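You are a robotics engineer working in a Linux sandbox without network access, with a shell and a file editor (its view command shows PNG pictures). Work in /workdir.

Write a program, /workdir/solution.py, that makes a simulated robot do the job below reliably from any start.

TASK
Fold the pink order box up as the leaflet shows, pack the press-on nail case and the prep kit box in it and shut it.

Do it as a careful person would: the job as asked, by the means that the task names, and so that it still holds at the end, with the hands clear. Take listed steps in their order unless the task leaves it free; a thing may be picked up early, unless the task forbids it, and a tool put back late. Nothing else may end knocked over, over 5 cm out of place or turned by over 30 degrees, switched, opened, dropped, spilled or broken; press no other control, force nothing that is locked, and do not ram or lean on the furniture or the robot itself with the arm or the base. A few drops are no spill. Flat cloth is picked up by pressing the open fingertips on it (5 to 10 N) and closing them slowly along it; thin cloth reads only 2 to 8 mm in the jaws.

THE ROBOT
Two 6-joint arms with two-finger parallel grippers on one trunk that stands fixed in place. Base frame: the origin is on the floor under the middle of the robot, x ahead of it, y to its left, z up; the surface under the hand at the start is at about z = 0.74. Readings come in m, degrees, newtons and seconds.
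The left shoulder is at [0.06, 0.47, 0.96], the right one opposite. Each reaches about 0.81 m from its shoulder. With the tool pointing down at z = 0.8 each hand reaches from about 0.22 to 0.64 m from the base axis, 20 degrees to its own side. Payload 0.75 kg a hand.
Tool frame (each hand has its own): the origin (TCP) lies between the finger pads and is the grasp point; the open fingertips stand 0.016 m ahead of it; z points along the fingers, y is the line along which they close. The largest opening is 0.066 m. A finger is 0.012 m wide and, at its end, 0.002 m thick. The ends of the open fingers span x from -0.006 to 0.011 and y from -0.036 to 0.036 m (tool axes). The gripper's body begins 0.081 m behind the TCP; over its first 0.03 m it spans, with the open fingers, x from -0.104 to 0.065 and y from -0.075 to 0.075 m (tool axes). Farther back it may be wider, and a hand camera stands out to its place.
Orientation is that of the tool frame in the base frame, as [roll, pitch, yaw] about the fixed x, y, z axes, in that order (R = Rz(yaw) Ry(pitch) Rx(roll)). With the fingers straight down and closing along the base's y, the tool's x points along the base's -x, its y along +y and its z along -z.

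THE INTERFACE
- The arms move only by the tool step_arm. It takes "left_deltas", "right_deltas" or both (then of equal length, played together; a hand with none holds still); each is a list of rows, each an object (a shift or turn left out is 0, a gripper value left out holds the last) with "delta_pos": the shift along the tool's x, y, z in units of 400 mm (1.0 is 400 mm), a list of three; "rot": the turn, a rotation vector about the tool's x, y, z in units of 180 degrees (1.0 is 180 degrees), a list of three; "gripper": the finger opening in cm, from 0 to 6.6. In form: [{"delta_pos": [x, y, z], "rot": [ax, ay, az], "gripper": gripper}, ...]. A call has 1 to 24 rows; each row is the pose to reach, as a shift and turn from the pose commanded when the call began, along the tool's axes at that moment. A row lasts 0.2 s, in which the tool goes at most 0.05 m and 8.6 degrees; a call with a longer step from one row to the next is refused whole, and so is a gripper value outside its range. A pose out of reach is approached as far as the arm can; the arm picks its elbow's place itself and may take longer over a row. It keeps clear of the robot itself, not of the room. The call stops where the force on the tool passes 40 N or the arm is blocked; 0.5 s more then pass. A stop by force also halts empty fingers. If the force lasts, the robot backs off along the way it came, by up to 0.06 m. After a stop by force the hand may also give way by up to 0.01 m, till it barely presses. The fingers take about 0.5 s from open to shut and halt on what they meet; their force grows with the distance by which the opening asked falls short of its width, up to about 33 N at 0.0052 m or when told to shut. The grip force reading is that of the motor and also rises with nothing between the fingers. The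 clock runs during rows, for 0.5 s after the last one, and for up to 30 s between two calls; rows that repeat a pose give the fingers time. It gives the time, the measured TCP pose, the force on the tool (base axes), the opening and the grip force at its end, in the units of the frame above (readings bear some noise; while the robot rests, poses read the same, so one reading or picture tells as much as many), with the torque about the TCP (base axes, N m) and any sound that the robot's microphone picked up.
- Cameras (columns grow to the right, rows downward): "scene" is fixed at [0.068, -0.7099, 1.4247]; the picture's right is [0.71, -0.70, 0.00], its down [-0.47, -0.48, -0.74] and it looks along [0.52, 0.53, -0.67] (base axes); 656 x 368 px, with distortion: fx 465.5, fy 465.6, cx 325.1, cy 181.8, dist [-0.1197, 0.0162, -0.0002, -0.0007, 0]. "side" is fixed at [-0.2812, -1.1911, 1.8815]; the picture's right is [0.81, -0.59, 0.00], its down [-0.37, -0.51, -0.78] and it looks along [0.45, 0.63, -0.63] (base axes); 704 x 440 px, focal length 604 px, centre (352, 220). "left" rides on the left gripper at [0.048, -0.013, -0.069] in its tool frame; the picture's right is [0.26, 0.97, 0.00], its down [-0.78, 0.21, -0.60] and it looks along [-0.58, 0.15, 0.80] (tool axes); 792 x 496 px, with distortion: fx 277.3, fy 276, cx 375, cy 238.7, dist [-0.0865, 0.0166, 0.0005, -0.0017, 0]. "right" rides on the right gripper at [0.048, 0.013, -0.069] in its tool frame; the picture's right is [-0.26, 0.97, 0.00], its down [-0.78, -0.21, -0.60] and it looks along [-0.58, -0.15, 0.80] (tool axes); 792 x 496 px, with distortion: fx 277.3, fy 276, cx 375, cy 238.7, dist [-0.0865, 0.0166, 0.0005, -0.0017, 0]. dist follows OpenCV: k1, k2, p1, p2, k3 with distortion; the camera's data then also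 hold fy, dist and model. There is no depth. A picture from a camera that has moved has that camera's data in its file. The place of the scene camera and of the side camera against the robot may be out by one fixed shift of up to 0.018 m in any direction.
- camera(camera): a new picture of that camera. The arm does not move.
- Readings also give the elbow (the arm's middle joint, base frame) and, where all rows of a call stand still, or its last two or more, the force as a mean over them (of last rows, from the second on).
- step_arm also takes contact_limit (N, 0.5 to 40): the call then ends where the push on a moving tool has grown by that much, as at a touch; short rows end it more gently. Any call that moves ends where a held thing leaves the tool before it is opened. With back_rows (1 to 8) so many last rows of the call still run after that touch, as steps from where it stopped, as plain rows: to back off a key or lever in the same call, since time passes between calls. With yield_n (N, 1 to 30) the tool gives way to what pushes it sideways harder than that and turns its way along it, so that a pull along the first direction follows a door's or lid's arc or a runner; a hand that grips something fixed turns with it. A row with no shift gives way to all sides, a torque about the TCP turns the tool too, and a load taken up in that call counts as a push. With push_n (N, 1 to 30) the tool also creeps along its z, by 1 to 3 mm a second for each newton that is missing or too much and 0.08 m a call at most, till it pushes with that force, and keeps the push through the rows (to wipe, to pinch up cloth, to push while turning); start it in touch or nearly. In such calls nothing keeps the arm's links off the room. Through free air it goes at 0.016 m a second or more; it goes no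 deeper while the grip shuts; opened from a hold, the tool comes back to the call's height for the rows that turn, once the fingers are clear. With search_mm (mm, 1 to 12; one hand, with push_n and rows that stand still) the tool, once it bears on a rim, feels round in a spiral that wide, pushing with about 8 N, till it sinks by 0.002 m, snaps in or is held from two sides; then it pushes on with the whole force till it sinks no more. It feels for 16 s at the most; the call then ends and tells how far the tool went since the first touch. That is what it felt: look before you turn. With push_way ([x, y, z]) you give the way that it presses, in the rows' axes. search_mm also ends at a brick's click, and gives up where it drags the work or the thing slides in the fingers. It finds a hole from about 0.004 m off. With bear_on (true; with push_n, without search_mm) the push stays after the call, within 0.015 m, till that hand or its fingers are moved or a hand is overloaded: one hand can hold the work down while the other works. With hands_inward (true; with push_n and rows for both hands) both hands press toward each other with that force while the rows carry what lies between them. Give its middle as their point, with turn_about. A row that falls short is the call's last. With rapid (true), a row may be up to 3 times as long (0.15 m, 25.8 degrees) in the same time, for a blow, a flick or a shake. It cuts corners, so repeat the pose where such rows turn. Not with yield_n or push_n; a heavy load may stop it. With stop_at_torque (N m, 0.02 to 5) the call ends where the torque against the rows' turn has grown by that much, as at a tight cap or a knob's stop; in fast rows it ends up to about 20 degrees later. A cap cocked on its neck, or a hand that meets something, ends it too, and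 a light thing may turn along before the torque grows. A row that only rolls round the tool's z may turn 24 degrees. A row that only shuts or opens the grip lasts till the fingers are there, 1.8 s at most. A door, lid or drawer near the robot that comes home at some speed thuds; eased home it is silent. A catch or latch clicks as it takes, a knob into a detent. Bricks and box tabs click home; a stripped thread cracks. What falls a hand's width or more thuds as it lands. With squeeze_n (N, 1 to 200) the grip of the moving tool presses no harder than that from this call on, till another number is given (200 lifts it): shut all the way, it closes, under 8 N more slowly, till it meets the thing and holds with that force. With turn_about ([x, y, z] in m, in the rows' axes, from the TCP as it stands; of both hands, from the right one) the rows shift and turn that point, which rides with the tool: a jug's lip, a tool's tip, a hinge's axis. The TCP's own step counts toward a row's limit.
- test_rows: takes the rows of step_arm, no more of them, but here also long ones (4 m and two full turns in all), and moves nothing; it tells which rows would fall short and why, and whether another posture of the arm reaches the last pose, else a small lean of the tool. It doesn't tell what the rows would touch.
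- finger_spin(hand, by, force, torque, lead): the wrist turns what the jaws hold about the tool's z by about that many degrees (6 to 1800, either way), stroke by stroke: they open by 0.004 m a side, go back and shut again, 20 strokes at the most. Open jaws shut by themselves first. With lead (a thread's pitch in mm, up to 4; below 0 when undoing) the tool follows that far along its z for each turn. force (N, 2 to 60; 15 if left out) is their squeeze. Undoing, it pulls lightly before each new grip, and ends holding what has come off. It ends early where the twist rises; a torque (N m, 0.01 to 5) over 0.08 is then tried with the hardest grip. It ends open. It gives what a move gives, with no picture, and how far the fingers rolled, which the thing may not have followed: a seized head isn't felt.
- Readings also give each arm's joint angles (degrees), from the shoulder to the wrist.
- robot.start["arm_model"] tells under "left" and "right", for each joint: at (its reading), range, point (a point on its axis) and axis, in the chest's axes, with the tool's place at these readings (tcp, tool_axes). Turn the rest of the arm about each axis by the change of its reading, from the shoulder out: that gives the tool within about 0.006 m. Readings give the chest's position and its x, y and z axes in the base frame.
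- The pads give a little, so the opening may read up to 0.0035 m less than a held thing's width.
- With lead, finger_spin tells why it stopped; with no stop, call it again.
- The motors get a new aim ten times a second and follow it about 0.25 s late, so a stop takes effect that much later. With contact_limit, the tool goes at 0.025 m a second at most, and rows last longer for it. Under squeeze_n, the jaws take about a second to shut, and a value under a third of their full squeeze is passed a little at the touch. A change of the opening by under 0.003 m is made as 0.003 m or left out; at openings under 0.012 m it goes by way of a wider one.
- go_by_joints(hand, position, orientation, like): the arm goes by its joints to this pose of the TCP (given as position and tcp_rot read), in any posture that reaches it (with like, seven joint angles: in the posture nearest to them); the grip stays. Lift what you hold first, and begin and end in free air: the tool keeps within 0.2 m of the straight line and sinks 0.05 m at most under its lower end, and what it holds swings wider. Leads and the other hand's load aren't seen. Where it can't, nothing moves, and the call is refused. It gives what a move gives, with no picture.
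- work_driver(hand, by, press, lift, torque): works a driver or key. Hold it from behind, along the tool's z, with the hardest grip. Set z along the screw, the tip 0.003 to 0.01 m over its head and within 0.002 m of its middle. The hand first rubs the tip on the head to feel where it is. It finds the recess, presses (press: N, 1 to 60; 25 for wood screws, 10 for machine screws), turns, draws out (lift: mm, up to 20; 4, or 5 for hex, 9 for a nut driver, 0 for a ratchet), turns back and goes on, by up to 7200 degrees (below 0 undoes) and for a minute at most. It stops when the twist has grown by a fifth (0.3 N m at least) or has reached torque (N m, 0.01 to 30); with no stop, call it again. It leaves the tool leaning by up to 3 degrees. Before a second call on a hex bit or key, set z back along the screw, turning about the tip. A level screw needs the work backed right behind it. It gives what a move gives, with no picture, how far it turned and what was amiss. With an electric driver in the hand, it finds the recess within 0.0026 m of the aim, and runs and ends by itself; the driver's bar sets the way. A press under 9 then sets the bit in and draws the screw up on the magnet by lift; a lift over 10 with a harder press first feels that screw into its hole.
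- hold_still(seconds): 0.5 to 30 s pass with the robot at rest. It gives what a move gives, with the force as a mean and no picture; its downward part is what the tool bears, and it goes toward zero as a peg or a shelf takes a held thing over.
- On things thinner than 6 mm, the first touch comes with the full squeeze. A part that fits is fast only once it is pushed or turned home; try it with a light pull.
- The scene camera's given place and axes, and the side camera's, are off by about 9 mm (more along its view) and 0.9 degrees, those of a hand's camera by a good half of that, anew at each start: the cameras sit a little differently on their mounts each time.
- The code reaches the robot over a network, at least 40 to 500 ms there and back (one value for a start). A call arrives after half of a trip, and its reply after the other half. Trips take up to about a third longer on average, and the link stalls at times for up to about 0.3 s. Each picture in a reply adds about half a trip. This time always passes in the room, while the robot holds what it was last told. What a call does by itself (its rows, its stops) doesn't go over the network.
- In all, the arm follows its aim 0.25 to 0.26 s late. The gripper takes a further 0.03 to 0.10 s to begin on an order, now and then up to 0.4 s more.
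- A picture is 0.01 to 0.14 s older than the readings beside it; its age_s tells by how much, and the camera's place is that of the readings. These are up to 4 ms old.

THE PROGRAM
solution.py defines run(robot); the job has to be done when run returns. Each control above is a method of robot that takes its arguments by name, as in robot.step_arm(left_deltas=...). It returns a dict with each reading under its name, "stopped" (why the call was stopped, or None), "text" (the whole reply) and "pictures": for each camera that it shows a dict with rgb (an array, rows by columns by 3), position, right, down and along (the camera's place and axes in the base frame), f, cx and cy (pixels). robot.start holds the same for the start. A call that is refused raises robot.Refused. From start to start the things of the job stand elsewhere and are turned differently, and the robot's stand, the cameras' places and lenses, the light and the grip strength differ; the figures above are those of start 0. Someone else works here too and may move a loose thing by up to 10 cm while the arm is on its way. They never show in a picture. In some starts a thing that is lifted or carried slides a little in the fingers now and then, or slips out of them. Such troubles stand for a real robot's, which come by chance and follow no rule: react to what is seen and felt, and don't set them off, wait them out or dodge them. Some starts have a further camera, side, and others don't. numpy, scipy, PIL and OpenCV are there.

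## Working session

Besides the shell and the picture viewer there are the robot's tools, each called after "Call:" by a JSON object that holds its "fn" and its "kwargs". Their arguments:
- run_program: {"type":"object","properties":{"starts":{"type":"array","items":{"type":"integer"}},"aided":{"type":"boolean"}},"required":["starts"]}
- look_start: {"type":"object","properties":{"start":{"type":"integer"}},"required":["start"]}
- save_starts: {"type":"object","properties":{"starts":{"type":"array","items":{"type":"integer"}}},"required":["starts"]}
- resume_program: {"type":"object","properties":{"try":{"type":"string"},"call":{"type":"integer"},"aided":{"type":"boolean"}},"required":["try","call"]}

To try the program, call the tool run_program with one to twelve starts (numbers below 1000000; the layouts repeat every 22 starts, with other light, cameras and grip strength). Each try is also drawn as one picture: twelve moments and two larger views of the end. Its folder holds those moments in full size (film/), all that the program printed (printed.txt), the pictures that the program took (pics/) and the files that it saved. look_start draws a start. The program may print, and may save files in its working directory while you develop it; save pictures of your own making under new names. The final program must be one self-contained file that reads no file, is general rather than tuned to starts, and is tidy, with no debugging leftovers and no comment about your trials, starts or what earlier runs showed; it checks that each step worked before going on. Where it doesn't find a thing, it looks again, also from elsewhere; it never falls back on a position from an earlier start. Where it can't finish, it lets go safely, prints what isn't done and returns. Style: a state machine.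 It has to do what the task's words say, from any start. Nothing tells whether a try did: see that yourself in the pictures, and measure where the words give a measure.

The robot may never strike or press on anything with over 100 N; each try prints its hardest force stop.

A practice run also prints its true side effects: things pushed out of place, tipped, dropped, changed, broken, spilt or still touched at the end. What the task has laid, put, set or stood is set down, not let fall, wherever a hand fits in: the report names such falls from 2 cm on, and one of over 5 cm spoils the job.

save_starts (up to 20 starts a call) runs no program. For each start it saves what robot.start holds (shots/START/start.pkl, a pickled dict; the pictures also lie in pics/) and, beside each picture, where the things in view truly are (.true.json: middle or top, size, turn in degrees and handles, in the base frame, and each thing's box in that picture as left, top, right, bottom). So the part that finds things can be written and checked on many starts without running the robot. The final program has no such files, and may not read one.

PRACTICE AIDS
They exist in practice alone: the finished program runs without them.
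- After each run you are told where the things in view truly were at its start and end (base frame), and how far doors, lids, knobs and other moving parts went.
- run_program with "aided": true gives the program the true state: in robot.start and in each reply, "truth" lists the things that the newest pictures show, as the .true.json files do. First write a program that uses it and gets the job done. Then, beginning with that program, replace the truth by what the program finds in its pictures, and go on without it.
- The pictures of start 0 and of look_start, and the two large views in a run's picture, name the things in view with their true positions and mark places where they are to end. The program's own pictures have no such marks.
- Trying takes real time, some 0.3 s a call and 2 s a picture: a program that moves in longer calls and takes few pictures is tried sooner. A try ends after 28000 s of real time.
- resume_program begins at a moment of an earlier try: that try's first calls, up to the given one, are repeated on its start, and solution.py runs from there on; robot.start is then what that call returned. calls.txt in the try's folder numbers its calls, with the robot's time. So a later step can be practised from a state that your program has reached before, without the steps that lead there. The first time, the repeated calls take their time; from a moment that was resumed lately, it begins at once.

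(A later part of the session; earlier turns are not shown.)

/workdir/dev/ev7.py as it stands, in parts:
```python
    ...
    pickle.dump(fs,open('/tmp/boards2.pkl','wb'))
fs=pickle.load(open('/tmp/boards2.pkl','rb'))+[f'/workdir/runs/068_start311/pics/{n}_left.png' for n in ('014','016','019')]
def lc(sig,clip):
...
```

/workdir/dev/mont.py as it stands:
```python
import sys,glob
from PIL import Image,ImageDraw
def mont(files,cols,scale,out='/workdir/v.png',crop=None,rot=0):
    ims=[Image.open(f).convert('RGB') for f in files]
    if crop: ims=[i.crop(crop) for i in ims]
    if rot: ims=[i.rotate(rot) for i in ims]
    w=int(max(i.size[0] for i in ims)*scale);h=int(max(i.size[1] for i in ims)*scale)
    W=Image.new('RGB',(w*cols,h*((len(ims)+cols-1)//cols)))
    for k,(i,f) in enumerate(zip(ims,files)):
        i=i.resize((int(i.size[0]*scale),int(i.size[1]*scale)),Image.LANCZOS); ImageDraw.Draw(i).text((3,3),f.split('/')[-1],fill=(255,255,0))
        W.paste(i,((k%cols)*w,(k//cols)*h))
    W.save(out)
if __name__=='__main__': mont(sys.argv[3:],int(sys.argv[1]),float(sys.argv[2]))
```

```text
truly, at the end (base frame, m): pink order box middle [0.305, -0.118, 0.741], turned 179.0 degrees; press-on nail case middle [0.309, -0.101, 0.751], turned -179.0 degrees; pink order box inside top [0.305, -0.12, 0.743], turned 179.0 degrees; prep kit box middle [0.313, -0.152, 0.751], turned 179.0 degrees; pink order box wall top middle [0.306, -0.055, 0.799], turned to 86.2 degrees (shut 90.0, open 0.0); pink order box front wall middle [0.306, -0.051, 0.77], turned to 89.5 degrees (shut 90.0, open 0.0); pink order box back wall middle [0.304, -0.186, 0.77], turned to 87.7 degrees (shut 90.0, open 0.0); pink order box lid flap middle [0.306, -0.063, 0.776], turned to 88.1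 degrees (shut 90.0, open 0.0); pink order box inner wall middle [0.306, -0.058, 0.771], turned to 93.2 degrees (shut 90.0, open 0.0); pink order box right front ear middle [0.249, -0.054, 0.77], turned to 89.6 degrees (shut 90.0, open 0.0); pink order box left front ear middle [0.363, -0.056, 0.77], turned to 89.6 degrees (shut 90.0, open 0.0); pink order box right back ear middle [0.247, -0.181, 0.77], turned to 89.5 degrees (shut 90.0, open 0.0); pink order box left back ear middle [0.361, -0.182, 0.77], turned to 89.5 degrees (shut 90.0, open 0.0); pink order box lid middle [0.305, -0.125, 0.799], turned to 91.5 degrees (shut 90.0, open 0.0); order board middle [0.326, 0.15, 0.743], turned -89.0 degrees; pink order box right lid wing middle [0.224, -0.121, 0.778], turned to 93.5 degrees (shut 90.0, open 0.0)
truly, parts that move: pink order box right side turns from 90 (shut) to 0 (open) degrees: -0 at the start, -0 to 151.1 on the way, 90 at the end; pink order box back wall turns from 90 (shut) to 0 (open) degrees: -0 at the start, -1.4 to 90.5 on the way, 87.7 at the end; pink order box right back ear turns from 90 (shut) to 0 (open) degrees: 0 at the start, -45.6 to 149.6 on the way, 89.5 at the end; pink order box front wall turns from 90 (shut) to 0 (open) degrees: -0 at the start, -0 to 90.4 on the way, 89.5 at the end; pink order box right front ear turns from 90 (shut) to 0 (open) degrees: -0 at the start, -45.7 to 149.6 on the way, 89.6 at the end; pink order box wall top turns from 90 (shut) to 0 (open) degrees: -0 at the start, -0.1 to 98 on the way, 86.2 at the end; pink order box left side turns from 90 (shut) to 0 (open) degrees: -0 at the start, -0 to 152.9 on the way, 89.8 at the end; pink order box lid turns from 90 (shut) to 0 (open) degrees: -0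 at the start, -0.5 to 91.5 on the way, 91.5 at the end
Setback while trying to fold the sides up: the card's edge slipped off the fingertip
The box is folded, packed and shut.

start 242227: the program ran to its end; ended at 1130 s after 400 calls; force stops 0; side effects: none; picture: runs/078_start242227/film.png
truly, at the start (base frame, m): pink order box middle [0.401, -0.261, 0.741], turned -86.0 degrees; press-on nail case middle [0.337, 0.04, 0.754], turned -87.0 degrees; pink order box inside top [0.403, -0.261, 0.743], turned -86.0 degrees; prep kit box middle [0.411, 0.04, 0.754], turned -95.0 degrees; order board middle [0.375, 0.04, 0.743], turned -90.0 degrees; pink order box right side middle [0.409, -0.376, 0.741], turned to -0.0 degrees (shut 90.0, open 0.0); pink order box right back ear middle [0.501, -0.37, 0.741], turned to 0.0 degrees (shut 90.0, open 0.0); pink order box right front ear middle [0.316, -0.382, 0.741], turned to -0.0 degrees (shut 90.0, open 0.0); pink order box back wall middle [0.497, -0.255, 0.741], turned to -0.0 degrees (shut 90.0, open 0.0); pink order box front wall middle [0.306, -0.267, 0.741], turned to -0.0 degrees (shut 90.0, open 0.0); pink order box left side middle [0.394, -0.146, 0.741], turned to -0.0 degrees (shut 90.0, open 0.0); pink order box left front ear middle [0.302, -0.152, 0.741], turned to -0.0 degrees (shut 90.0, open 0.0); pink order box right lid wing middle [0.596, -0.352, 0.741], turned to 0.0 degrees (shut 90.0, open 0.0); pink order box wall top middle [0.275, -0.269, 0.741], turned to -0.0 degrees (shut 90.0, open 0.0); pink order box lid middle [0.586, -0.249, 0.741], turned to -0.0 degrees (shut 90.0, open 0.0); pink order box left back ear middle [0.487, -0.14, 0.741], turned to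 0.0 degrees (shut 90.0, open 0.0)
truly, at the end (base frame, m): pink order box middle [0.305, -0.11, 0.741], turned -180.0 degrees; pink order box inside top [0.305, -0.112, 0.743], turned -180.0 degrees; pink order box wall top middle [0.304, -0.047, 0.799], turned to 88.4 degrees (shut 90.0, open 0.0); pink order box front wall middle [0.304, -0.043, 0.77], turned to 89.5 degrees (shut 90.0, open 0.0); pink order box back wall middle [0.305, -0.178, 0.77], turned to 87.8 degrees (shut 90.0, open 0.0); pink order box lid flap middle [0.304, -0.055, 0.776], turned to 87.1 degrees (shut 90.0, open 0.0); pink order box inner wall middle [0.304, -0.05, 0.771], turned to 92.0 degrees (shut 90.0, open 0.0); pink order box left front ear middle [0.362, -0.046, 0.77], turned to 89.6 degrees (shut 90.0, open 0.0); pink order box right front ear middle [0.247, -0.047, 0.77], turned to 89.6 degrees (shut 90.0, open 0.0); pink order box left back ear middle [0.362, -0.173, 0.77], turned to 89.5 degrees (shut 90.0, open 0.0); pink order box right back ear middle [0.248, -0.174, 0.77], turned to 89.5 degrees (shut 90.0, open 0.0); order board middle [0.374, 0.066, 0.743], turned -91.0 degrees; pink order box lid middle [0.305, -0.117, 0.799], turned to 91.6 degrees (shut 90.0, open 0.0); pink order box left lid wing middle [0.386, -0.114, 0.778], turned to 92.6 degrees (shut 90.0, open 0.0); pink order box right lid wing middle [0.225, -0.115, 0.778], turned to 95.8 degrees (shut 90.0, open 0.0); pink order box left side middle [0.391, -0.11, 0.77], turned to 89.5 degrees (shut 90.0, open 0.0)
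truly, parts that move: pink order box right side turns from 90 (shut) to 0 (open) degrees: -0 at the start, -0 to 151.7 on the way, 90 at the end; pink order box right back ear turns from 90 (shut) to 0 (open) degrees: 0 at the start, -47.7 to 148.8 on the way, 89.5 at the end; pink order box right front ear turns from 90 (shut) to 0 (open) degrees: -0 at the start, -47.8 to 149.4 on the way, 89.6 at the end; pink order box back wall turns from 90 (shut) to 0 (open) degrees: -0 at the start, -1.4 to 90.5 on the way, 87.8 at the end; pink order box front wall turns from 90 (shut) to 0 (open) degrees: -0 at the start, -1.7 to 90.4 on the way, 89.5 at the end; pink order box left side turns from 90 (shut) to 0 (open) degrees: -0 at the start, -0 to 150.1 on the way, 89.5 at the end; pink order box left front ear turns from 90 (shut) to 0 (open) degrees: -0 at the start, -41.9 to 145.9 on the way, 89.6 at the end; pink order box right lid wing turns from 90 (shut) to 0 (open) degrees: 0 at the start, 0 to 161.1 on the way, 95.8 at the end
The box is folded, packed and shut.

start 419312: the program ran to its end; ended at 1229 s after 451 calls; force stops 0; side effects: none; picture: runs/078_start419312/film.png
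truly, at the start (base frame, m): pink order box middle [0.324, -0.212, 0.741], turned -96.0 degrees; press-on nail case middle [0.287, 0.09, 0.754], turned -87.0 degrees; pink order box inside top [0.325, -0.212, 0.743], turned -96.0 degrees; prep kit box middle [0.361, 0.09, 0.754], turned -95.0 degrees; pink order box back wall middle [0.418, -0.222, 0.741], turned to -0.0 degrees (shut 90.0, open 0.0); pink order box left side middle [0.336, -0.097, 0.741], turned to -0.0 degrees (shut 90.0, open 0.0); pink order box left back ear middle [0.428, -0.107, 0.741], turned to 0.0 degrees (shut 90.0, open 0.0); pink order box front wall middle [0.229, -0.202, 0.741], turned to -0.0 degrees (shut 90.0, open 0.0); pink order box right side middle [0.311, -0.326, 0.741], turned to -0.0 degrees (shut 90.0, open 0.0); pink order box right back ear middle [0.403, -0.336, 0.741], turned to 0.0 degrees (shut 90.0, open 0.0); pink order box lid middle [0.508, -0.231, 0.741], turned to -0.0 degrees (shut 90.0, open 0.0); pink order box left front ear middle [0.244, -0.087, 0.741], turned to -0.0 degrees (shut 90.0, open 0.0); pink order box left lid wing middle [0.522, -0.129, 0.741], turned to 0.0 degrees (shut 90.0, open 0.0); pink order box wall top middle [0.197, -0.198, 0.741], turned to -0.0 degrees (shut 90.0, open 0.0); order board middle [0.325, 0.09, 0.743], turned -90.0 degrees; pink order box right front ear middle [0.219, -0.316, 0.741], turned to -0.0 degrees (shut 90.0, open 0.0)
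truly, at the end (base frame, m): pink order box middle [0.305, -0.112, 0.741], turned 179.0 degrees; press-on nail case middle [0.309, -0.094, 0.751], turned 180.0 degrees; pink order box inside top [0.305, -0.113, 0.743], turned 179.0 degrees; prep kit box middle [0.31, -0.149, 0.751], turned 180.0 degrees; pink order box wall top middle [0.306, -0.048, 0.799], turned to 90.0 degrees (shut 90.0, open 0.0); pink order box front wall middle [0.306, -0.045, 0.77], turned to 89.5 degrees (shut 90.0, open 0.0); pink order box back wall middle [0.304, -0.179, 0.77], turned to 87.8 degrees (shut 90.0, open 0.0); pink order box lid flap middle [0.306, -0.056, 0.776], turned to 88.0 degrees (shut 90.0, open 0.0); pink order box inner wall middle [0.306, -0.052, 0.77], turned to 89.3 degrees (shut 90.0, open 0.0); order board middle [0.327, 0.103, 0.743], turned -90.0 degrees; pink order box right front ear middle [0.249, -0.047, 0.77], turned to 89.6 degrees (shut 90.0, open 0.0); pink order box left back ear middle [0.361, -0.176, 0.77], turned to 89.5 degrees (shut 90.0, open 0.0); pink order box left front ear middle [0.363, -0.049, 0.77], turned to 89.6 degrees (shut 90.0, open 0.0); pink order box right back ear middle [0.247, -0.174, 0.77], turned to 89.5 degrees (shut 90.0, open 0.0); pink order box lid middle [0.305, -0.119, 0.799], turned to 91.8 degrees (shut 90.0, open 0.0); pink order box left lid wing middle [0.386, -0.117, 0.778], turned to 92.0 degrees (shut 90.0, open 0.0)
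truly, parts that move: pink order box back wall turns from 90 (shut) to 0 (open) degrees: -0 at the start, -1.4 to 90.5 on the way, 87.8 at the end; pink order box left side turns from 90 (shut) to 0 (open) degrees: -0 at the start, -0 to 151.2 on the way, 90 at the end; pink order box left back ear turns from 90 (shut) to 0 (open) degrees: 0 at the start, -46 to 146.5 on the way, 89.5 at the end; pink order box front wall turns from 90 (shut) to 0 (open) degrees: -0 at the start, -1.3 to 90.4 on the way, 89.5 at the end; pink order box right side turns from 90 (shut) to 0 (open) degrees: -0 at the start, -0 to 149.9 on the way, 90 at the end; pink order box right back ear turns from 90 (shut) to 0 (open) degrees: 0 at the start, -40.8 to 148.9 on the way, 89.5 at the end; pink order box lid turns from 90 (shut) to 0 (open) degrees: -0 at the start, -0.2 to 91.8 on the way, 91.8 at the end; pink order box left front ear turns from 90 (shut) to 0 (open) degrees: -0 at the start, -46 to 144.3 on the way, 89.6 at the end
Setback while trying to fold the sides up: the card's edge slipped off the fingertip
The box is folded, packed and shut.

start 454410: the program ran to its end; ended at 1242 s after 417 calls; force stops 0; side effects: none; picture: runs/078_start454410/film.png
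truly, at the start (base frame, m): pink order box middle [0.44, -0.261, 0.741], turned -95.0 degrees; press-on nail case middle [0.387, 0.04, 0.754], turned -87.0 degrees; pink order box inside top [0.441, -0.261, 0.743], turned -95.0 degrees; prep kit box middle [0.461, 0.04, 0.754], turned -95.0 degrees; order board middle [0.425, 0.04, 0.743], turned -90.0 degrees; pink order box right front ear middle [0.338, -0.367, 0.741], turned to -0.0 degrees (shut 90.0, open 0.0); pink order box left front ear middle [0.357, -0.138, 0.741], turned to -0.0 degrees (shut 90.0, open 0.0); pink order box front wall middle [0.345, -0.253, 0.741], turned to -0.0 degrees (shut 90.0, open 0.0); pink order box wall top middle [0.313, -0.25, 0.741], turned to -0.0 degrees (shut 90.0, open 0.0); pink order box right side middle [0.43, -0.376, 0.741], turned to -0.0 degrees (shut 90.0, open 0.0); pink order box inner wall middle [0.282, -0.247, 0.741], turned to -0.0 degrees (shut 90.0, open 0.0); pink order box left side middle [0.45, -0.146, 0.741], turned to -0.0 degrees (shut 90.0, open 0.0); pink order box right back ear middle [0.522, -0.383, 0.741], turned to 0.0 degrees (shut 90.0, open 0.0); pink order box back wall middle [0.535, -0.269, 0.741], turned to -0.0 degrees (shut 90.0, open 0.0); pink order box left back ear middle [0.542, -0.154, 0.741], turned to 0.0 degrees (shut 90.0, open 0.0); pink order box right lid wing middle [0.619, -0.38, 0.741], turned to 0.0 degrees (shut 90.0, open 0.0)
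truly, at the end (base frame, m): pink order box middle [0.304, -0.108, 0.741], turned -180.0 degrees; press-on nail case middle [0.308, -0.091, 0.751], turned -179.0 degrees; pink order box inside top [0.304, -0.11, 0.743], turned -180.0 degrees; prep kit box middle [0.307, -0.144, 0.751], turned -179.0 degrees; pink order box wall top middle [0.303, -0.044, 0.799], turned to 86.9 degrees (shut 90.0, open 0.0); pink order box back wall middle [0.304, -0.176, 0.77], turned to 87.7 degrees (shut 90.0, open 0.0); pink order box front wall middle [0.303, -0.041, 0.77], turned to 89.5 degrees (shut 90.0, open 0.0); pink order box lid flap middle [0.303, -0.053, 0.776], turned to 88.1 degrees (shut 90.0, open 0.0); pink order box inner wall middle [0.303, -0.048, 0.771], turned to 92.4 degrees (shut 90.0, open 0.0); pink order box right back ear middle [0.247, -0.172, 0.77], turned to 89.5 degrees (shut 90.0, open 0.0); pink order box left back ear middle [0.361, -0.171, 0.77], turned to 89.5 degrees (shut 90.0, open 0.0); pink order box right front ear middle [0.246, -0.045, 0.77], turned to 89.6 degrees (shut 90.0, open 0.0); pink order box left front ear middle [0.36, -0.044, 0.77], turned to 89.6 degrees (shut 90.0, open 0.0); pink order box lid middle [0.304, -0.115, 0.799], turned to 91.6 degrees (shut 90.0, open 0.0); order board middle [0.426, 0.064, 0.743], turned -90.0 degrees; pink order box right lid wing middle [0.223, -0.113, 0.778], turned to 93.9 degrees (shut 90.0, open 0.0)
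truly, parts that move: pink order box right front ear turns from 90 (shut) to 0 (open) degrees: -0 at the start, -50.8 to 149.8 on the way, 89.6 at the end; pink order box left front ear turns from 90 (shut) to 0 (open) degrees: -0 at the start, -53.8 to 145.8 on the way, 89.6 at the end; pink order box front wall turns from 90 (shut) to 0 (open) degrees: -0 at the start, -2 to 90.4 on the way, 89.5 at the end; pink order box wall top turns from 90 (shut) to 0 (open) degrees: -0 at the start, -0.2 to 97.9 on the way, 86.9 at the end; pink order box right side turns from 90 (shut) to 0 (open) degrees: -0 at the start, -0 to 152.5 on the way, 90 at the end; pink order box inner wall turns from 90 (shut) to 0 (open) degrees: -0 at the start, -0 to 109.1 on the way, 92.4 at the end; pink order box left side turns from 90 (shut) to 0 (open) degrees: -0 at the start, -0 to 153.4 on the way, 90 at the end; pink order box right back ear turns from 90 (shut) to 0 (open) degrees: 0 at the start, -50.7 to 148.9 on the way, 89.5 at the end
The box is folded, packed and shut.

start 288964: the program ran to its end; ended at 1087 s after 391 calls; force stops 0; side effects: none; picture: runs/078_start288964/film.png
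truly, at the start (base frame, m): pink order box middle [0.321, -0.055, 0.741], turned -88.0 degrees; press-on nail case middle [0.287, 0.24, 0.754], turned -87.0 degrees; pink order box inside top [0.323, -0.055, 0.743], turned -88.0 degrees; prep kit box middle [0.361, 0.24, 0.754], turned -95.0 degrees; pink order box right side middle [0.325, -0.17, 0.741], turned to -0.0 degrees (shut 90.0, open 0.0); pink order box back wall middle [0.416, -0.052, 0.741], turned to -0.0 degrees (shut 90.0, open 0.0); pink order box right back ear middle [0.417, -0.167, 0.741], turned to 0.0 degrees (shut 90.0, open 0.0); pink order box front wall middle [0.226, -0.058, 0.741], turned to -0.0 degrees (shut 90.0, open 0.0); pink order box right front ear middle [0.232, -0.173, 0.741], turned to -0.0 degrees (shut 90.0, open 0.0); pink order box wall top middle [0.194, -0.059, 0.741], turned to -0.0 degrees (shut 90.0, open 0.0); pink order box left side middle [0.317, 0.06, 0.741], turned to -0.0 degrees (shut 90.0, open 0.0); pink order box left back ear middle [0.41, 0.063, 0.741], turned to 0.0 degrees (shut 90.0, open 0.0); pink order box lid middle [0.506, -0.049, 0.741], turned to -0.0 degrees (shut 90.0, open 0.0); pink order box inner wall middle [0.162, -0.06, 0.741], turned to -0.0 degrees (shut 90.0, open 0.0); pink order box left front ear middle [0.225, 0.057, 0.741], turned to -0.0 degrees (shut 90.0, open 0.0); pink order box right lid wing middle [0.512, -0.152, 0.741], turned to 0.0 degrees (shut 90.0, open 0.0)
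truly, at the end (base frame, m): pink order box middle [0.301, -0.115, 0.741], turned 180.0 degrees; press-on nail case middle [0.308, -0.098, 0.751], turned -180.0 degrees; pink order box inside top [0.301, -0.117, 0.743], turned 180.0 degrees; prep kit box middle [0.315, -0.148, 0.751], turned -178.0 degrees; pink order box wall top middle [0.301, -0.051, 0.799], turned to 86.7 degrees (shut 90.0, open 0.0); pink order box back wall middle [0.301, -0.183, 0.77], turned to 87.8 degrees (shut 90.0, open 0.0); pink order box front wall middle [0.301, -0.048, 0.77], turned to 89.5 degrees (shut 90.0, open 0.0); pink order box lid flap middle [0.301, -0.06, 0.775], turned to 87.9 degrees (shut 90.0, open 0.0); pink order box inner wall middle [0.301, -0.055, 0.771], turned to 92.6 degrees (shut 90.0, open 0.0); pink order box left front ear middle [0.358, -0.051, 0.77], turned to 89.6 degrees (shut 90.0, open 0.0); pink order box left back ear middle [0.358, -0.178, 0.77], turned to 89.5 degrees (shut 90.0, open 0.0); pink order box right back ear middle [0.244, -0.178, 0.77], turned to 89.5 degrees (shut 90.0, open 0.0); pink order box right front ear middle [0.244, -0.051, 0.77], turned to 89.6 degrees (shut 90.0, open 0.0); pink order box lid middle [0.301, -0.122, 0.799], turned to 91.9 degrees (shut 90.0, open 0.0); pink order box left lid wing middle [0.381, -0.119, 0.778], turned to 94.2 degrees (shut 90.0, open 0.0); pink order box right lid wing middle [0.22, -0.119, 0.778], turned to 94.1 degrees (shut 90.0, open 0.0)
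truly, parts that move: pink order box right side turns from 90 (shut) to 0 (open) degrees: -0 at the start, -0 to 152.7 on the way, 90 at the end; pink order box back wall turns from 90 (shut) to 0 (open) degrees: -0 at the start, -2.4 to 90.5 on the way, 87.8 at the end; pink order box right back ear turns from 90 (shut) to 0 (open) degrees: 0 at the start, -51.3 to 149.7 on the way, 89.5 at the end; pink order box front wall turns from 90 (shut) to 0 (open) degrees: -0 at the start, -0 to 90.4 on the way, 89.5 at the end; pink order box right front ear turns from 90 (shut) to 0 (open) degrees: -0 at the start, -51.3 to 148.7 on the way, 89.6 at the end; pink order box wall top turns from 90 (shut) to 0 (open) degrees: -0 at the start, -0.2 to 97.6 on the way, 86.7 at the end; pink order box left side turns from 90 (shut) to 0 (open) degrees: -0 at the start, -0 to 152.6 on the way, 90 at the end; pink order box left back ear turns from 90 (shut) to 0 (open) degrees: 0 at the start, -51 to 145.9 on the way, 89.5 at the end
The box is folded, packed and shut.

start 779647: the program ran to its end; ended at 1147 s after 418 calls; force stops 0; side effects: none; picture: runs/078_start779647/film.png
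truly, at the start (base frame, m): pink order box middle [0.381, -0.145, 0.741], turned -92.0 degrees; press-on nail case middle [0.287, 0.14, 0.754], turned -87.0 degrees; pink order box inside top [0.383, -0.145, 0.743], turned -92.0 degrees; prep kit box middle [0.361, 0.14, 0.754], turned -95.0 degrees; pink order box right side middle [0.377, -0.261, 0.741], turned to -0.0 degrees (shut 90.0, open 0.0); order board middle [0.325, 0.14, 0.743], turned -90.0 degrees; pink order box right front ear middle [0.284, -0.257, 0.741], turned to -0.0 degrees (shut 90.0, open 0.0); pink order box front wall middle [0.286, -0.142, 0.741], turned to -0.0 degrees (shut 90.0, open 0.0); pink order box right back ear middle [0.469, -0.264, 0.741], turned to 0.0 degrees (shut 90.0, open 0.0); pink order box wall top middle [0.254, -0.141, 0.741], turned to -0.0 degrees (shut 90.0, open 0.0); pink order box back wall middle [0.476, -0.149, 0.741], turned to -0.0 degrees (shut 90.0, open 0.0); pink order box inner wall middle [0.222, -0.14, 0.741], turned to -0.0 degrees (shut 90.0, open 0.0); pink order box left front ear middle [0.293, -0.027, 0.741], turned to -0.0 degrees (shut 90.0, open 0.0); pink order box left side middle [0.385, -0.03, 0.741], turned to -0.0 degrees (shut 90.0, open 0.0); pink order box right lid wing middle [0.565, -0.255, 0.741], turned to 0.0 degrees (shut 90.0, open 0.0); pink order box lid middle [0.566, -0.152, 0.741], turned to -0.0 degrees (shut 90.0, open 0.0)
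truly, at the end (base frame, m): pink order box middle [0.313, -0.107, 0.741], turned -179.0 degrees; press-on nail case middle [0.318, -0.092, 0.751], turned -178.0 degrees; pink order box inside top [0.313, -0.109, 0.743], turned -179.0 degrees; prep kit box middle [0.316, -0.141, 0.751], turned -178.0 degrees; pink order box wall top middle [0.312, -0.043, 0.799], turned to 86.9 degrees (shut 90.0, open 0.0); pink order box front wall middle [0.312, -0.04, 0.77], turned to 89.5 degrees (shut 90.0, open 0.0); pink order box lid flap middle [0.312, -0.052, 0.775], turned to 88.0 degrees (shut 90.0, open 0.0); pink order box inner wall middle [0.312, -0.047, 0.771], turned to 92.4 degrees (shut 90.0, open 0.0); pink order box back wall middle [0.314, -0.175, 0.77], turned to 87.8 degrees (shut 90.0, open 0.0); pink order box left front ear middle [0.369, -0.043, 0.77], turned to 89.6 degrees (shut 90.0, open 0.0); pink order box right front ear middle [0.255, -0.044, 0.77], turned to 89.6 degrees (shut 90.0, open 0.0); pink order box right back ear middle [0.257, -0.171, 0.77], turned to 89.5 degrees (shut 90.0, open 0.0); pink order box left back ear middle [0.371, -0.17, 0.77], turned to 89.5 degrees (shut 90.0, open 0.0); order board middle [0.329, 0.149, 0.743], turned -90.0 degrees; pink order box lid middle [0.313, -0.114, 0.799], turned to 91.8 degrees (shut 90.0, open 0.0); pink order box right lid wing middle [0.232, -0.112, 0.778], turned to 93.0 degrees (shut 90.0, open 0.0)
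truly, parts that move: pink order box right side turns from 90 (shut) to 0 (open) degrees: -0 at the start, -0 to 150.7 on the way, 90 at the end; pink order box right front ear turns from 90 (shut) to 0 (open) degrees: -0 at the start, -43.9 to 149.8 on the way, 89.6 at the end; pink order box front wall turns from 90 (shut) to 0 (open) degrees: -0 at the start, -0.6 to 90.4 on the way, 89.5 at the end; pink order box right back ear turns from 90 (shut) to 0 (open) degrees: 0 at the start, -43.9 to 148.6 on the way, 89.5 at the end; pink order box wall top turns from 90 (shut) to 0 (open) degrees: -0 at the start, -0.1 to 98.1 on the way, 86.9 at the end; pink order box back wall turns from 90 (shut) to 0 (open) degrees: -0 at the start, -1.5 to 90.5 on the way, 87.8 at the end; pink order box inner wall turns from 90 (shut) to 0 (open) degrees: -0 at the start, -0 to 109.7 on the way, 92.4 at the end; pink order box left front ear turns from 90 (shut) to 0 (open) degrees: -0 at the start, -46.6 to 146.1 on the way, 89.6 at the end
Setback while trying to pack the nail case and the prep kit box: stopped in row 6 (left hand): the held thing left the tool; the commanded pose is now the measured one
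The box is folded, packed and shut.

start 979492: the program ran to its end; ended at 1203 s after 388 calls; force stops 0; side effects: none; picture: runs/078_start979492/film.png
truly, at the start (base frame, m): pink order box middle [0.37, -0.149, 0.741], turned -89.0 degrees; press-on nail case middle [0.287, 0.14, 0.754], turned -87.0 degrees; pink order box inside top [0.372, -0.149, 0.743], turned -89.0 degrees; prep kit box middle [0.361, 0.14, 0.754], turned -95.0 degrees; order board middle [0.325, 0.14, 0.743], turned -90.0 degrees; pink order box left side middle [0.367, -0.034, 0.741], turned to -0.0 degrees (shut 90.0, open 0.0); pink order box left front ear middle [0.275, -0.037, 0.741], turned to -0.0 degrees (shut 90.0, open 0.0); pink order box left back ear middle [0.46, -0.032, 0.741], turned to 0.0 degrees (shut 90.0, open 0.0); pink order box front wall middle [0.275, -0.152, 0.741], turned to -0.0 degrees (shut 90.0, open 0.0); pink order box wall top middle [0.243, -0.152, 0.741], turned to -0.0 degrees (shut 90.0, open 0.0); pink order box inner wall middle [0.212, -0.153, 0.741], turned to -0.0 degrees (shut 90.0, open 0.0); pink order box right front ear middle [0.28, -0.267, 0.741], turned to -0.0 degrees (shut 90.0, open 0.0); pink order box right side middle [0.373, -0.265, 0.741], turned to -0.0 degrees (shut 90.0, open 0.0); pink order box back wall middle [0.465, -0.147, 0.741], turned to -0.0 degrees (shut 90.0, open 0.0); pink order box left lid wing middle [0.556, -0.042, 0.741], turned to 0.0 degrees (shut 90.0, open 0.0); pink order box right back ear middle [0.465, -0.262, 0.741], turned to 0.0 degrees (shut 90.0, open 0.0)
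truly, at the end (base frame, m): pink order box middle [0.308, -0.111, 0.741], turned -180.0 degrees; press-on nail case middle [0.312, -0.095, 0.751], turned -179.0 degrees; pink order box inside top [0.308, -0.113, 0.743], turned -180.0 degrees; prep kit box middle [0.314, -0.147, 0.751], turned -180.0 degrees; pink order box wall top middle [0.308, -0.047, 0.799], turned to 87.5 degrees (shut 90.0, open 0.0); pink order box back wall middle [0.309, -0.179, 0.77], turned to 87.8 degrees (shut 90.0, open 0.0); pink order box front wall middle [0.308, -0.044, 0.77], turned to 89.5 degrees (shut 90.0, open 0.0); pink order box lid flap middle [0.308, -0.056, 0.776], turned to 88.1 degrees (shut 90.0, open 0.0); pink order box inner wall middle [0.308, -0.051, 0.771], turned to 91.8 degrees (shut 90.0, open 0.0); pink order box left back ear middle [0.366, -0.174, 0.77], turned to 89.5 degrees (shut 90.0, open 0.0); pink order box left front ear middle [0.365, -0.047, 0.77], turned to 89.6 degrees (shut 90.0, open 0.0); pink order box right back ear middle [0.252, -0.175, 0.77], turned to 89.5 degrees (shut 90.0, open 0.0); pink order box lid middle [0.308, -0.118, 0.799], turned to 91.6 degrees (shut 90.0, open 0.0); order board middle [0.328, 0.151, 0.743], turned -90.0 degrees; pink order box left lid wing middle [0.388, -0.114, 0.778], turned to 95.2 degrees (shut 90.0, open 0.0); pink order box right lid wing middle [0.228, -0.115, 0.778], turned to 94.4 degrees (shut 90.0, open 0.0)
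truly, parts that move: pink order box left side turns from 90 (shut) to 0 (open) degrees: -0 at the start, -0 to 154.3 on the way, 89.8 at the end; pink order box left front ear turns from 90 (shut) to 0 (open) degrees: -0 at the start, -56.8 to 143.1 on the way, 89.6 at the end; pink order box left back ear turns from 90 (shut) to 0 (open) degrees: 0 at the start, -56.8 to 145.3 on the way, 89.5 at the end; pink order box front wall turns from 90 (shut) to 0 (open) degrees: -0 at the start, -0.2 to 90.4 on the way, 89.5 at the end; pink order box wall top turns from 90 (shut) to 0 (open) degrees: -0 at the start, -0.2 to 98.2 on the way, 87.5 at the end; pink order box inner wall turns from 90 (shut) to 0 (open) degrees: -0 at the start, -0 to 110 on the way, 91.8 at the end; pink order box right front ear turns from 90 (shut) to 0 (open) degrees: -0 at the start, -61.9 to 149.3 on the way, 89.6 at the end; pink order box right side turns from 90 (shut) to 0 (open) degrees: -0 at the start, -0 to 155.8 on the way, 90 at the end
The box is folded, packed and shut.

start 904373: the program ran to its end; ended at 1233 s after 390 calls; force stops 0; side effects: none; picture: runs/078_start904373/film.png
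truly, at the start (base frame, m): pink order box middle [0.343, -0.155, 0.741], turned -86.0 degrees; press-on nail case middle [0.287, 0.14, 0.754], turned -87.0 degrees; pink order box inside top [0.344, -0.155, 0.743], turned -86.0 degrees; prep kit box middle [0.361, 0.14, 0.754], turned -95.0 degrees; order board middle [0.325, 0.14, 0.743], turned -90.0 degrees; pink order box right side middle [0.351, -0.27, 0.741], turned to -0.0 degrees (shut 90.0, open 0.0); pink order box back wall middle [0.438, -0.148, 0.741], turned to -0.0 degrees (shut 90.0, open 0.0); pink order box right back ear middle [0.443, -0.263, 0.741], turned to 0.0 degrees (shut 90.0, open 0.0); pink order box front wall middle [0.248, -0.162, 0.741], turned to -0.0 degrees (shut 90.0, open 0.0); pink order box right front ear middle [0.259, -0.276, 0.741], turned to -0.0 degrees (shut 90.0, open 0.0); pink order box left side middle [0.334, -0.04, 0.741], turned to -0.0 degrees (shut 90.0, open 0.0); pink order box left back ear middle [0.427, -0.034, 0.741], turned to 0.0 degrees (shut 90.0, open 0.0); pink order box wall top middle [0.216, -0.164, 0.741], turned to -0.0 degrees (shut 90.0, open 0.0); pink order box lid middle [0.527, -0.142, 0.741], turned to -0.0 degrees (shut 90.0, open 0.0); pink order box left front ear middle [0.242, -0.047, 0.741], turned to -0.0 degrees (shut 90.0, open 0.0); pink order box right lid wing middle [0.538, -0.244, 0.741], turned to 0.0 degrees (shut 90.0, open 0.0)
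truly, at the end (base frame, m): pink order box middle [0.31, -0.11, 0.741], turned 180.0 degrees; press-on nail case middle [0.314, -0.094, 0.751], turned -180.0 degrees; pink order box inside top [0.31, -0.111, 0.743], turned 180.0 degrees; prep kit box middle [0.314, -0.145, 0.751], turned -179.0 degrees; pink order box wall top middle [0.31, -0.046, 0.799], turned to 86.5 degrees (shut 90.0, open 0.0); pink order box back wall middle [0.31, -0.177, 0.77], turned to 87.8 degrees (shut 90.0, open 0.0); pink order box front wall middle [0.31, -0.043, 0.77], turned to 89.5 degrees (shut 90.0, open 0.0); pink order box lid flap middle [0.31, -0.054, 0.776], turned to 88.1 degrees (shut 90.0, open 0.0); pink order box inner wall middle [0.31, -0.05, 0.771], turned to 92.8 degrees (shut 90.0, open 0.0); pink order box right back ear middle [0.253, -0.173, 0.77], turned to 89.5 degrees (shut 90.0, open 0.0); pink order box right front ear middle [0.253, -0.046, 0.77], turned to 89.6 degrees (shut 90.0, open 0.0); pink order box left front ear middle [0.367, -0.046, 0.77], turned to 89.6 degrees (shut 90.0, open 0.0); pink order box left back ear middle [0.367, -0.173, 0.77], turned to 89.5 degrees (shut 90.0, open 0.0); order board middle [0.324, 0.149, 0.743], turned -90.0 degrees; pink order box lid middle [0.31, -0.117, 0.799], turned to 91.7 degrees (shut 90.0, open 0.0); pink order box right lid wing middle [0.23, -0.114, 0.778], turned to 95.0 degrees (shut 90.0, open 0.0)
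truly, parts that move: pink order box right side turns from 90 (shut) to 0 (open) degrees: -0 at the start, -0 to 150.2 on the way, 90.2 at the end; pink order box back wall turns from 90 (shut) to 0 (open) degrees: -0 at the start, -1.5 to 90.5 on the way, 87.8 at the end; pink order box right back ear turns from 90 (shut) to 0 (open) degrees: 0 at the start, -42.3 to 150.2 on the way, 89.5 at the end; pink order box front wall turns from 90 (shut) to 0 (open) degrees: -0 at the start, -0.1 to 90.4 on the way, 89.5 at the end; pink order box right front ear turns from 90 (shut) to 0 (open) degrees: -0 at the start, -42.3 to 150 on the way, 89.6 at the end; pink order box left side turns from 90 (shut) to 0 (open) degrees: -0 at the start, -0 to 152.7 on the way, 90 at the end; pink order box left back ear turns from 90 (shut) to 0 (open) degrees: 0 at the start, -51.4 to 145.4 on the way, 89.5 at the end; pink order box wall top turns from 90 (shut) to 0 (open) degrees: -0 at the start, -0.1 to 98.3 on the way, 86.5 at the end
The box is folded, packed and shut.
```

```bash
cd /workdir; cmp solution.py dev/solution_077.py && cmp solution.py runs/078_start242227/solution.py && echo same; cat runs/07[78]_*/printed.txt | cut -c1-100 | sed 's/row [0-9]*.*/row/' | sort | uniq -c; grep -l "slipped off" runs/07[78]_*/printed.txt | wc -l; cd dev; A=($(ls ../runs/078_start242227/pics/*_left.png)); B=($(ls ../runs/078_start779647/pics/*_left.png)); echo ${B[@]: -24} | sed 's#[^ ]*/##g; s/_left.png//g'; python3 mont.py 4 0.36 ${A[-7]} ${A[-6]} ${A[-1]} ${B[-22]} ${B[-21]} ${B[-20]} ${B[-19]} ${B[-17]} ${B[-15]} ${B[-13]} ${B[-11]} ${B[-7]}
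```

```text
same
      1 Setback while trying to find the blank: the blank is not seen by both hands
      2 Setback while trying to fold the back wall up and crease the flap: the right hand holds 0.0 mm
     11 Setback while trying to fold the sides up: the card's edge slipped off the fingertip
      2 Setback while trying to pack the nail case and the prep kit box: stopped in row
     22 The box is folded, packed and shut.
9
293 311 328 334 336 347 352 354 356 358 360 371 376 378 380 391 396 398 411 446 455 461 467 471
```

View /workdir/v.png

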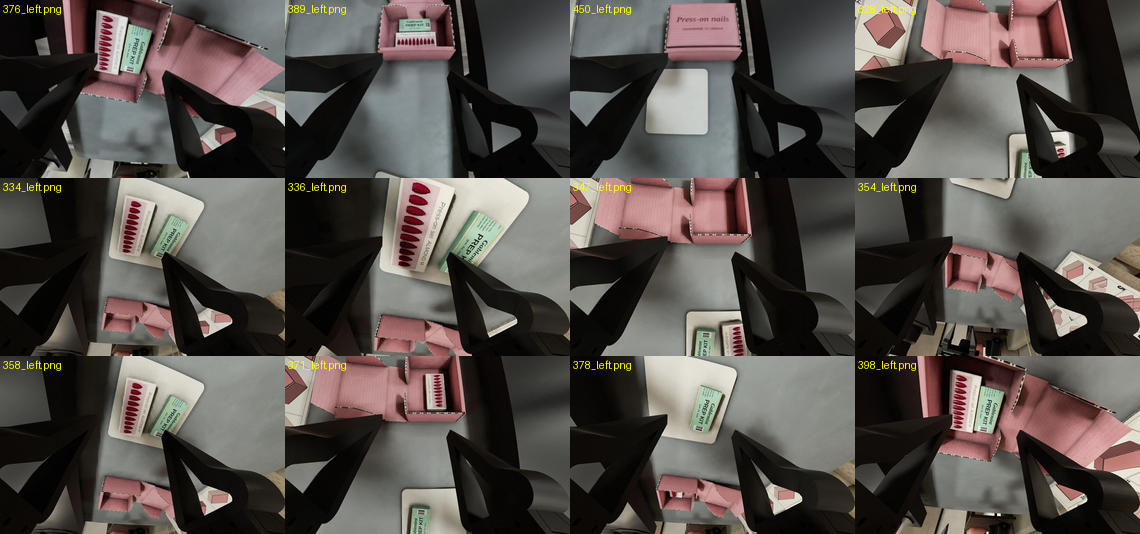

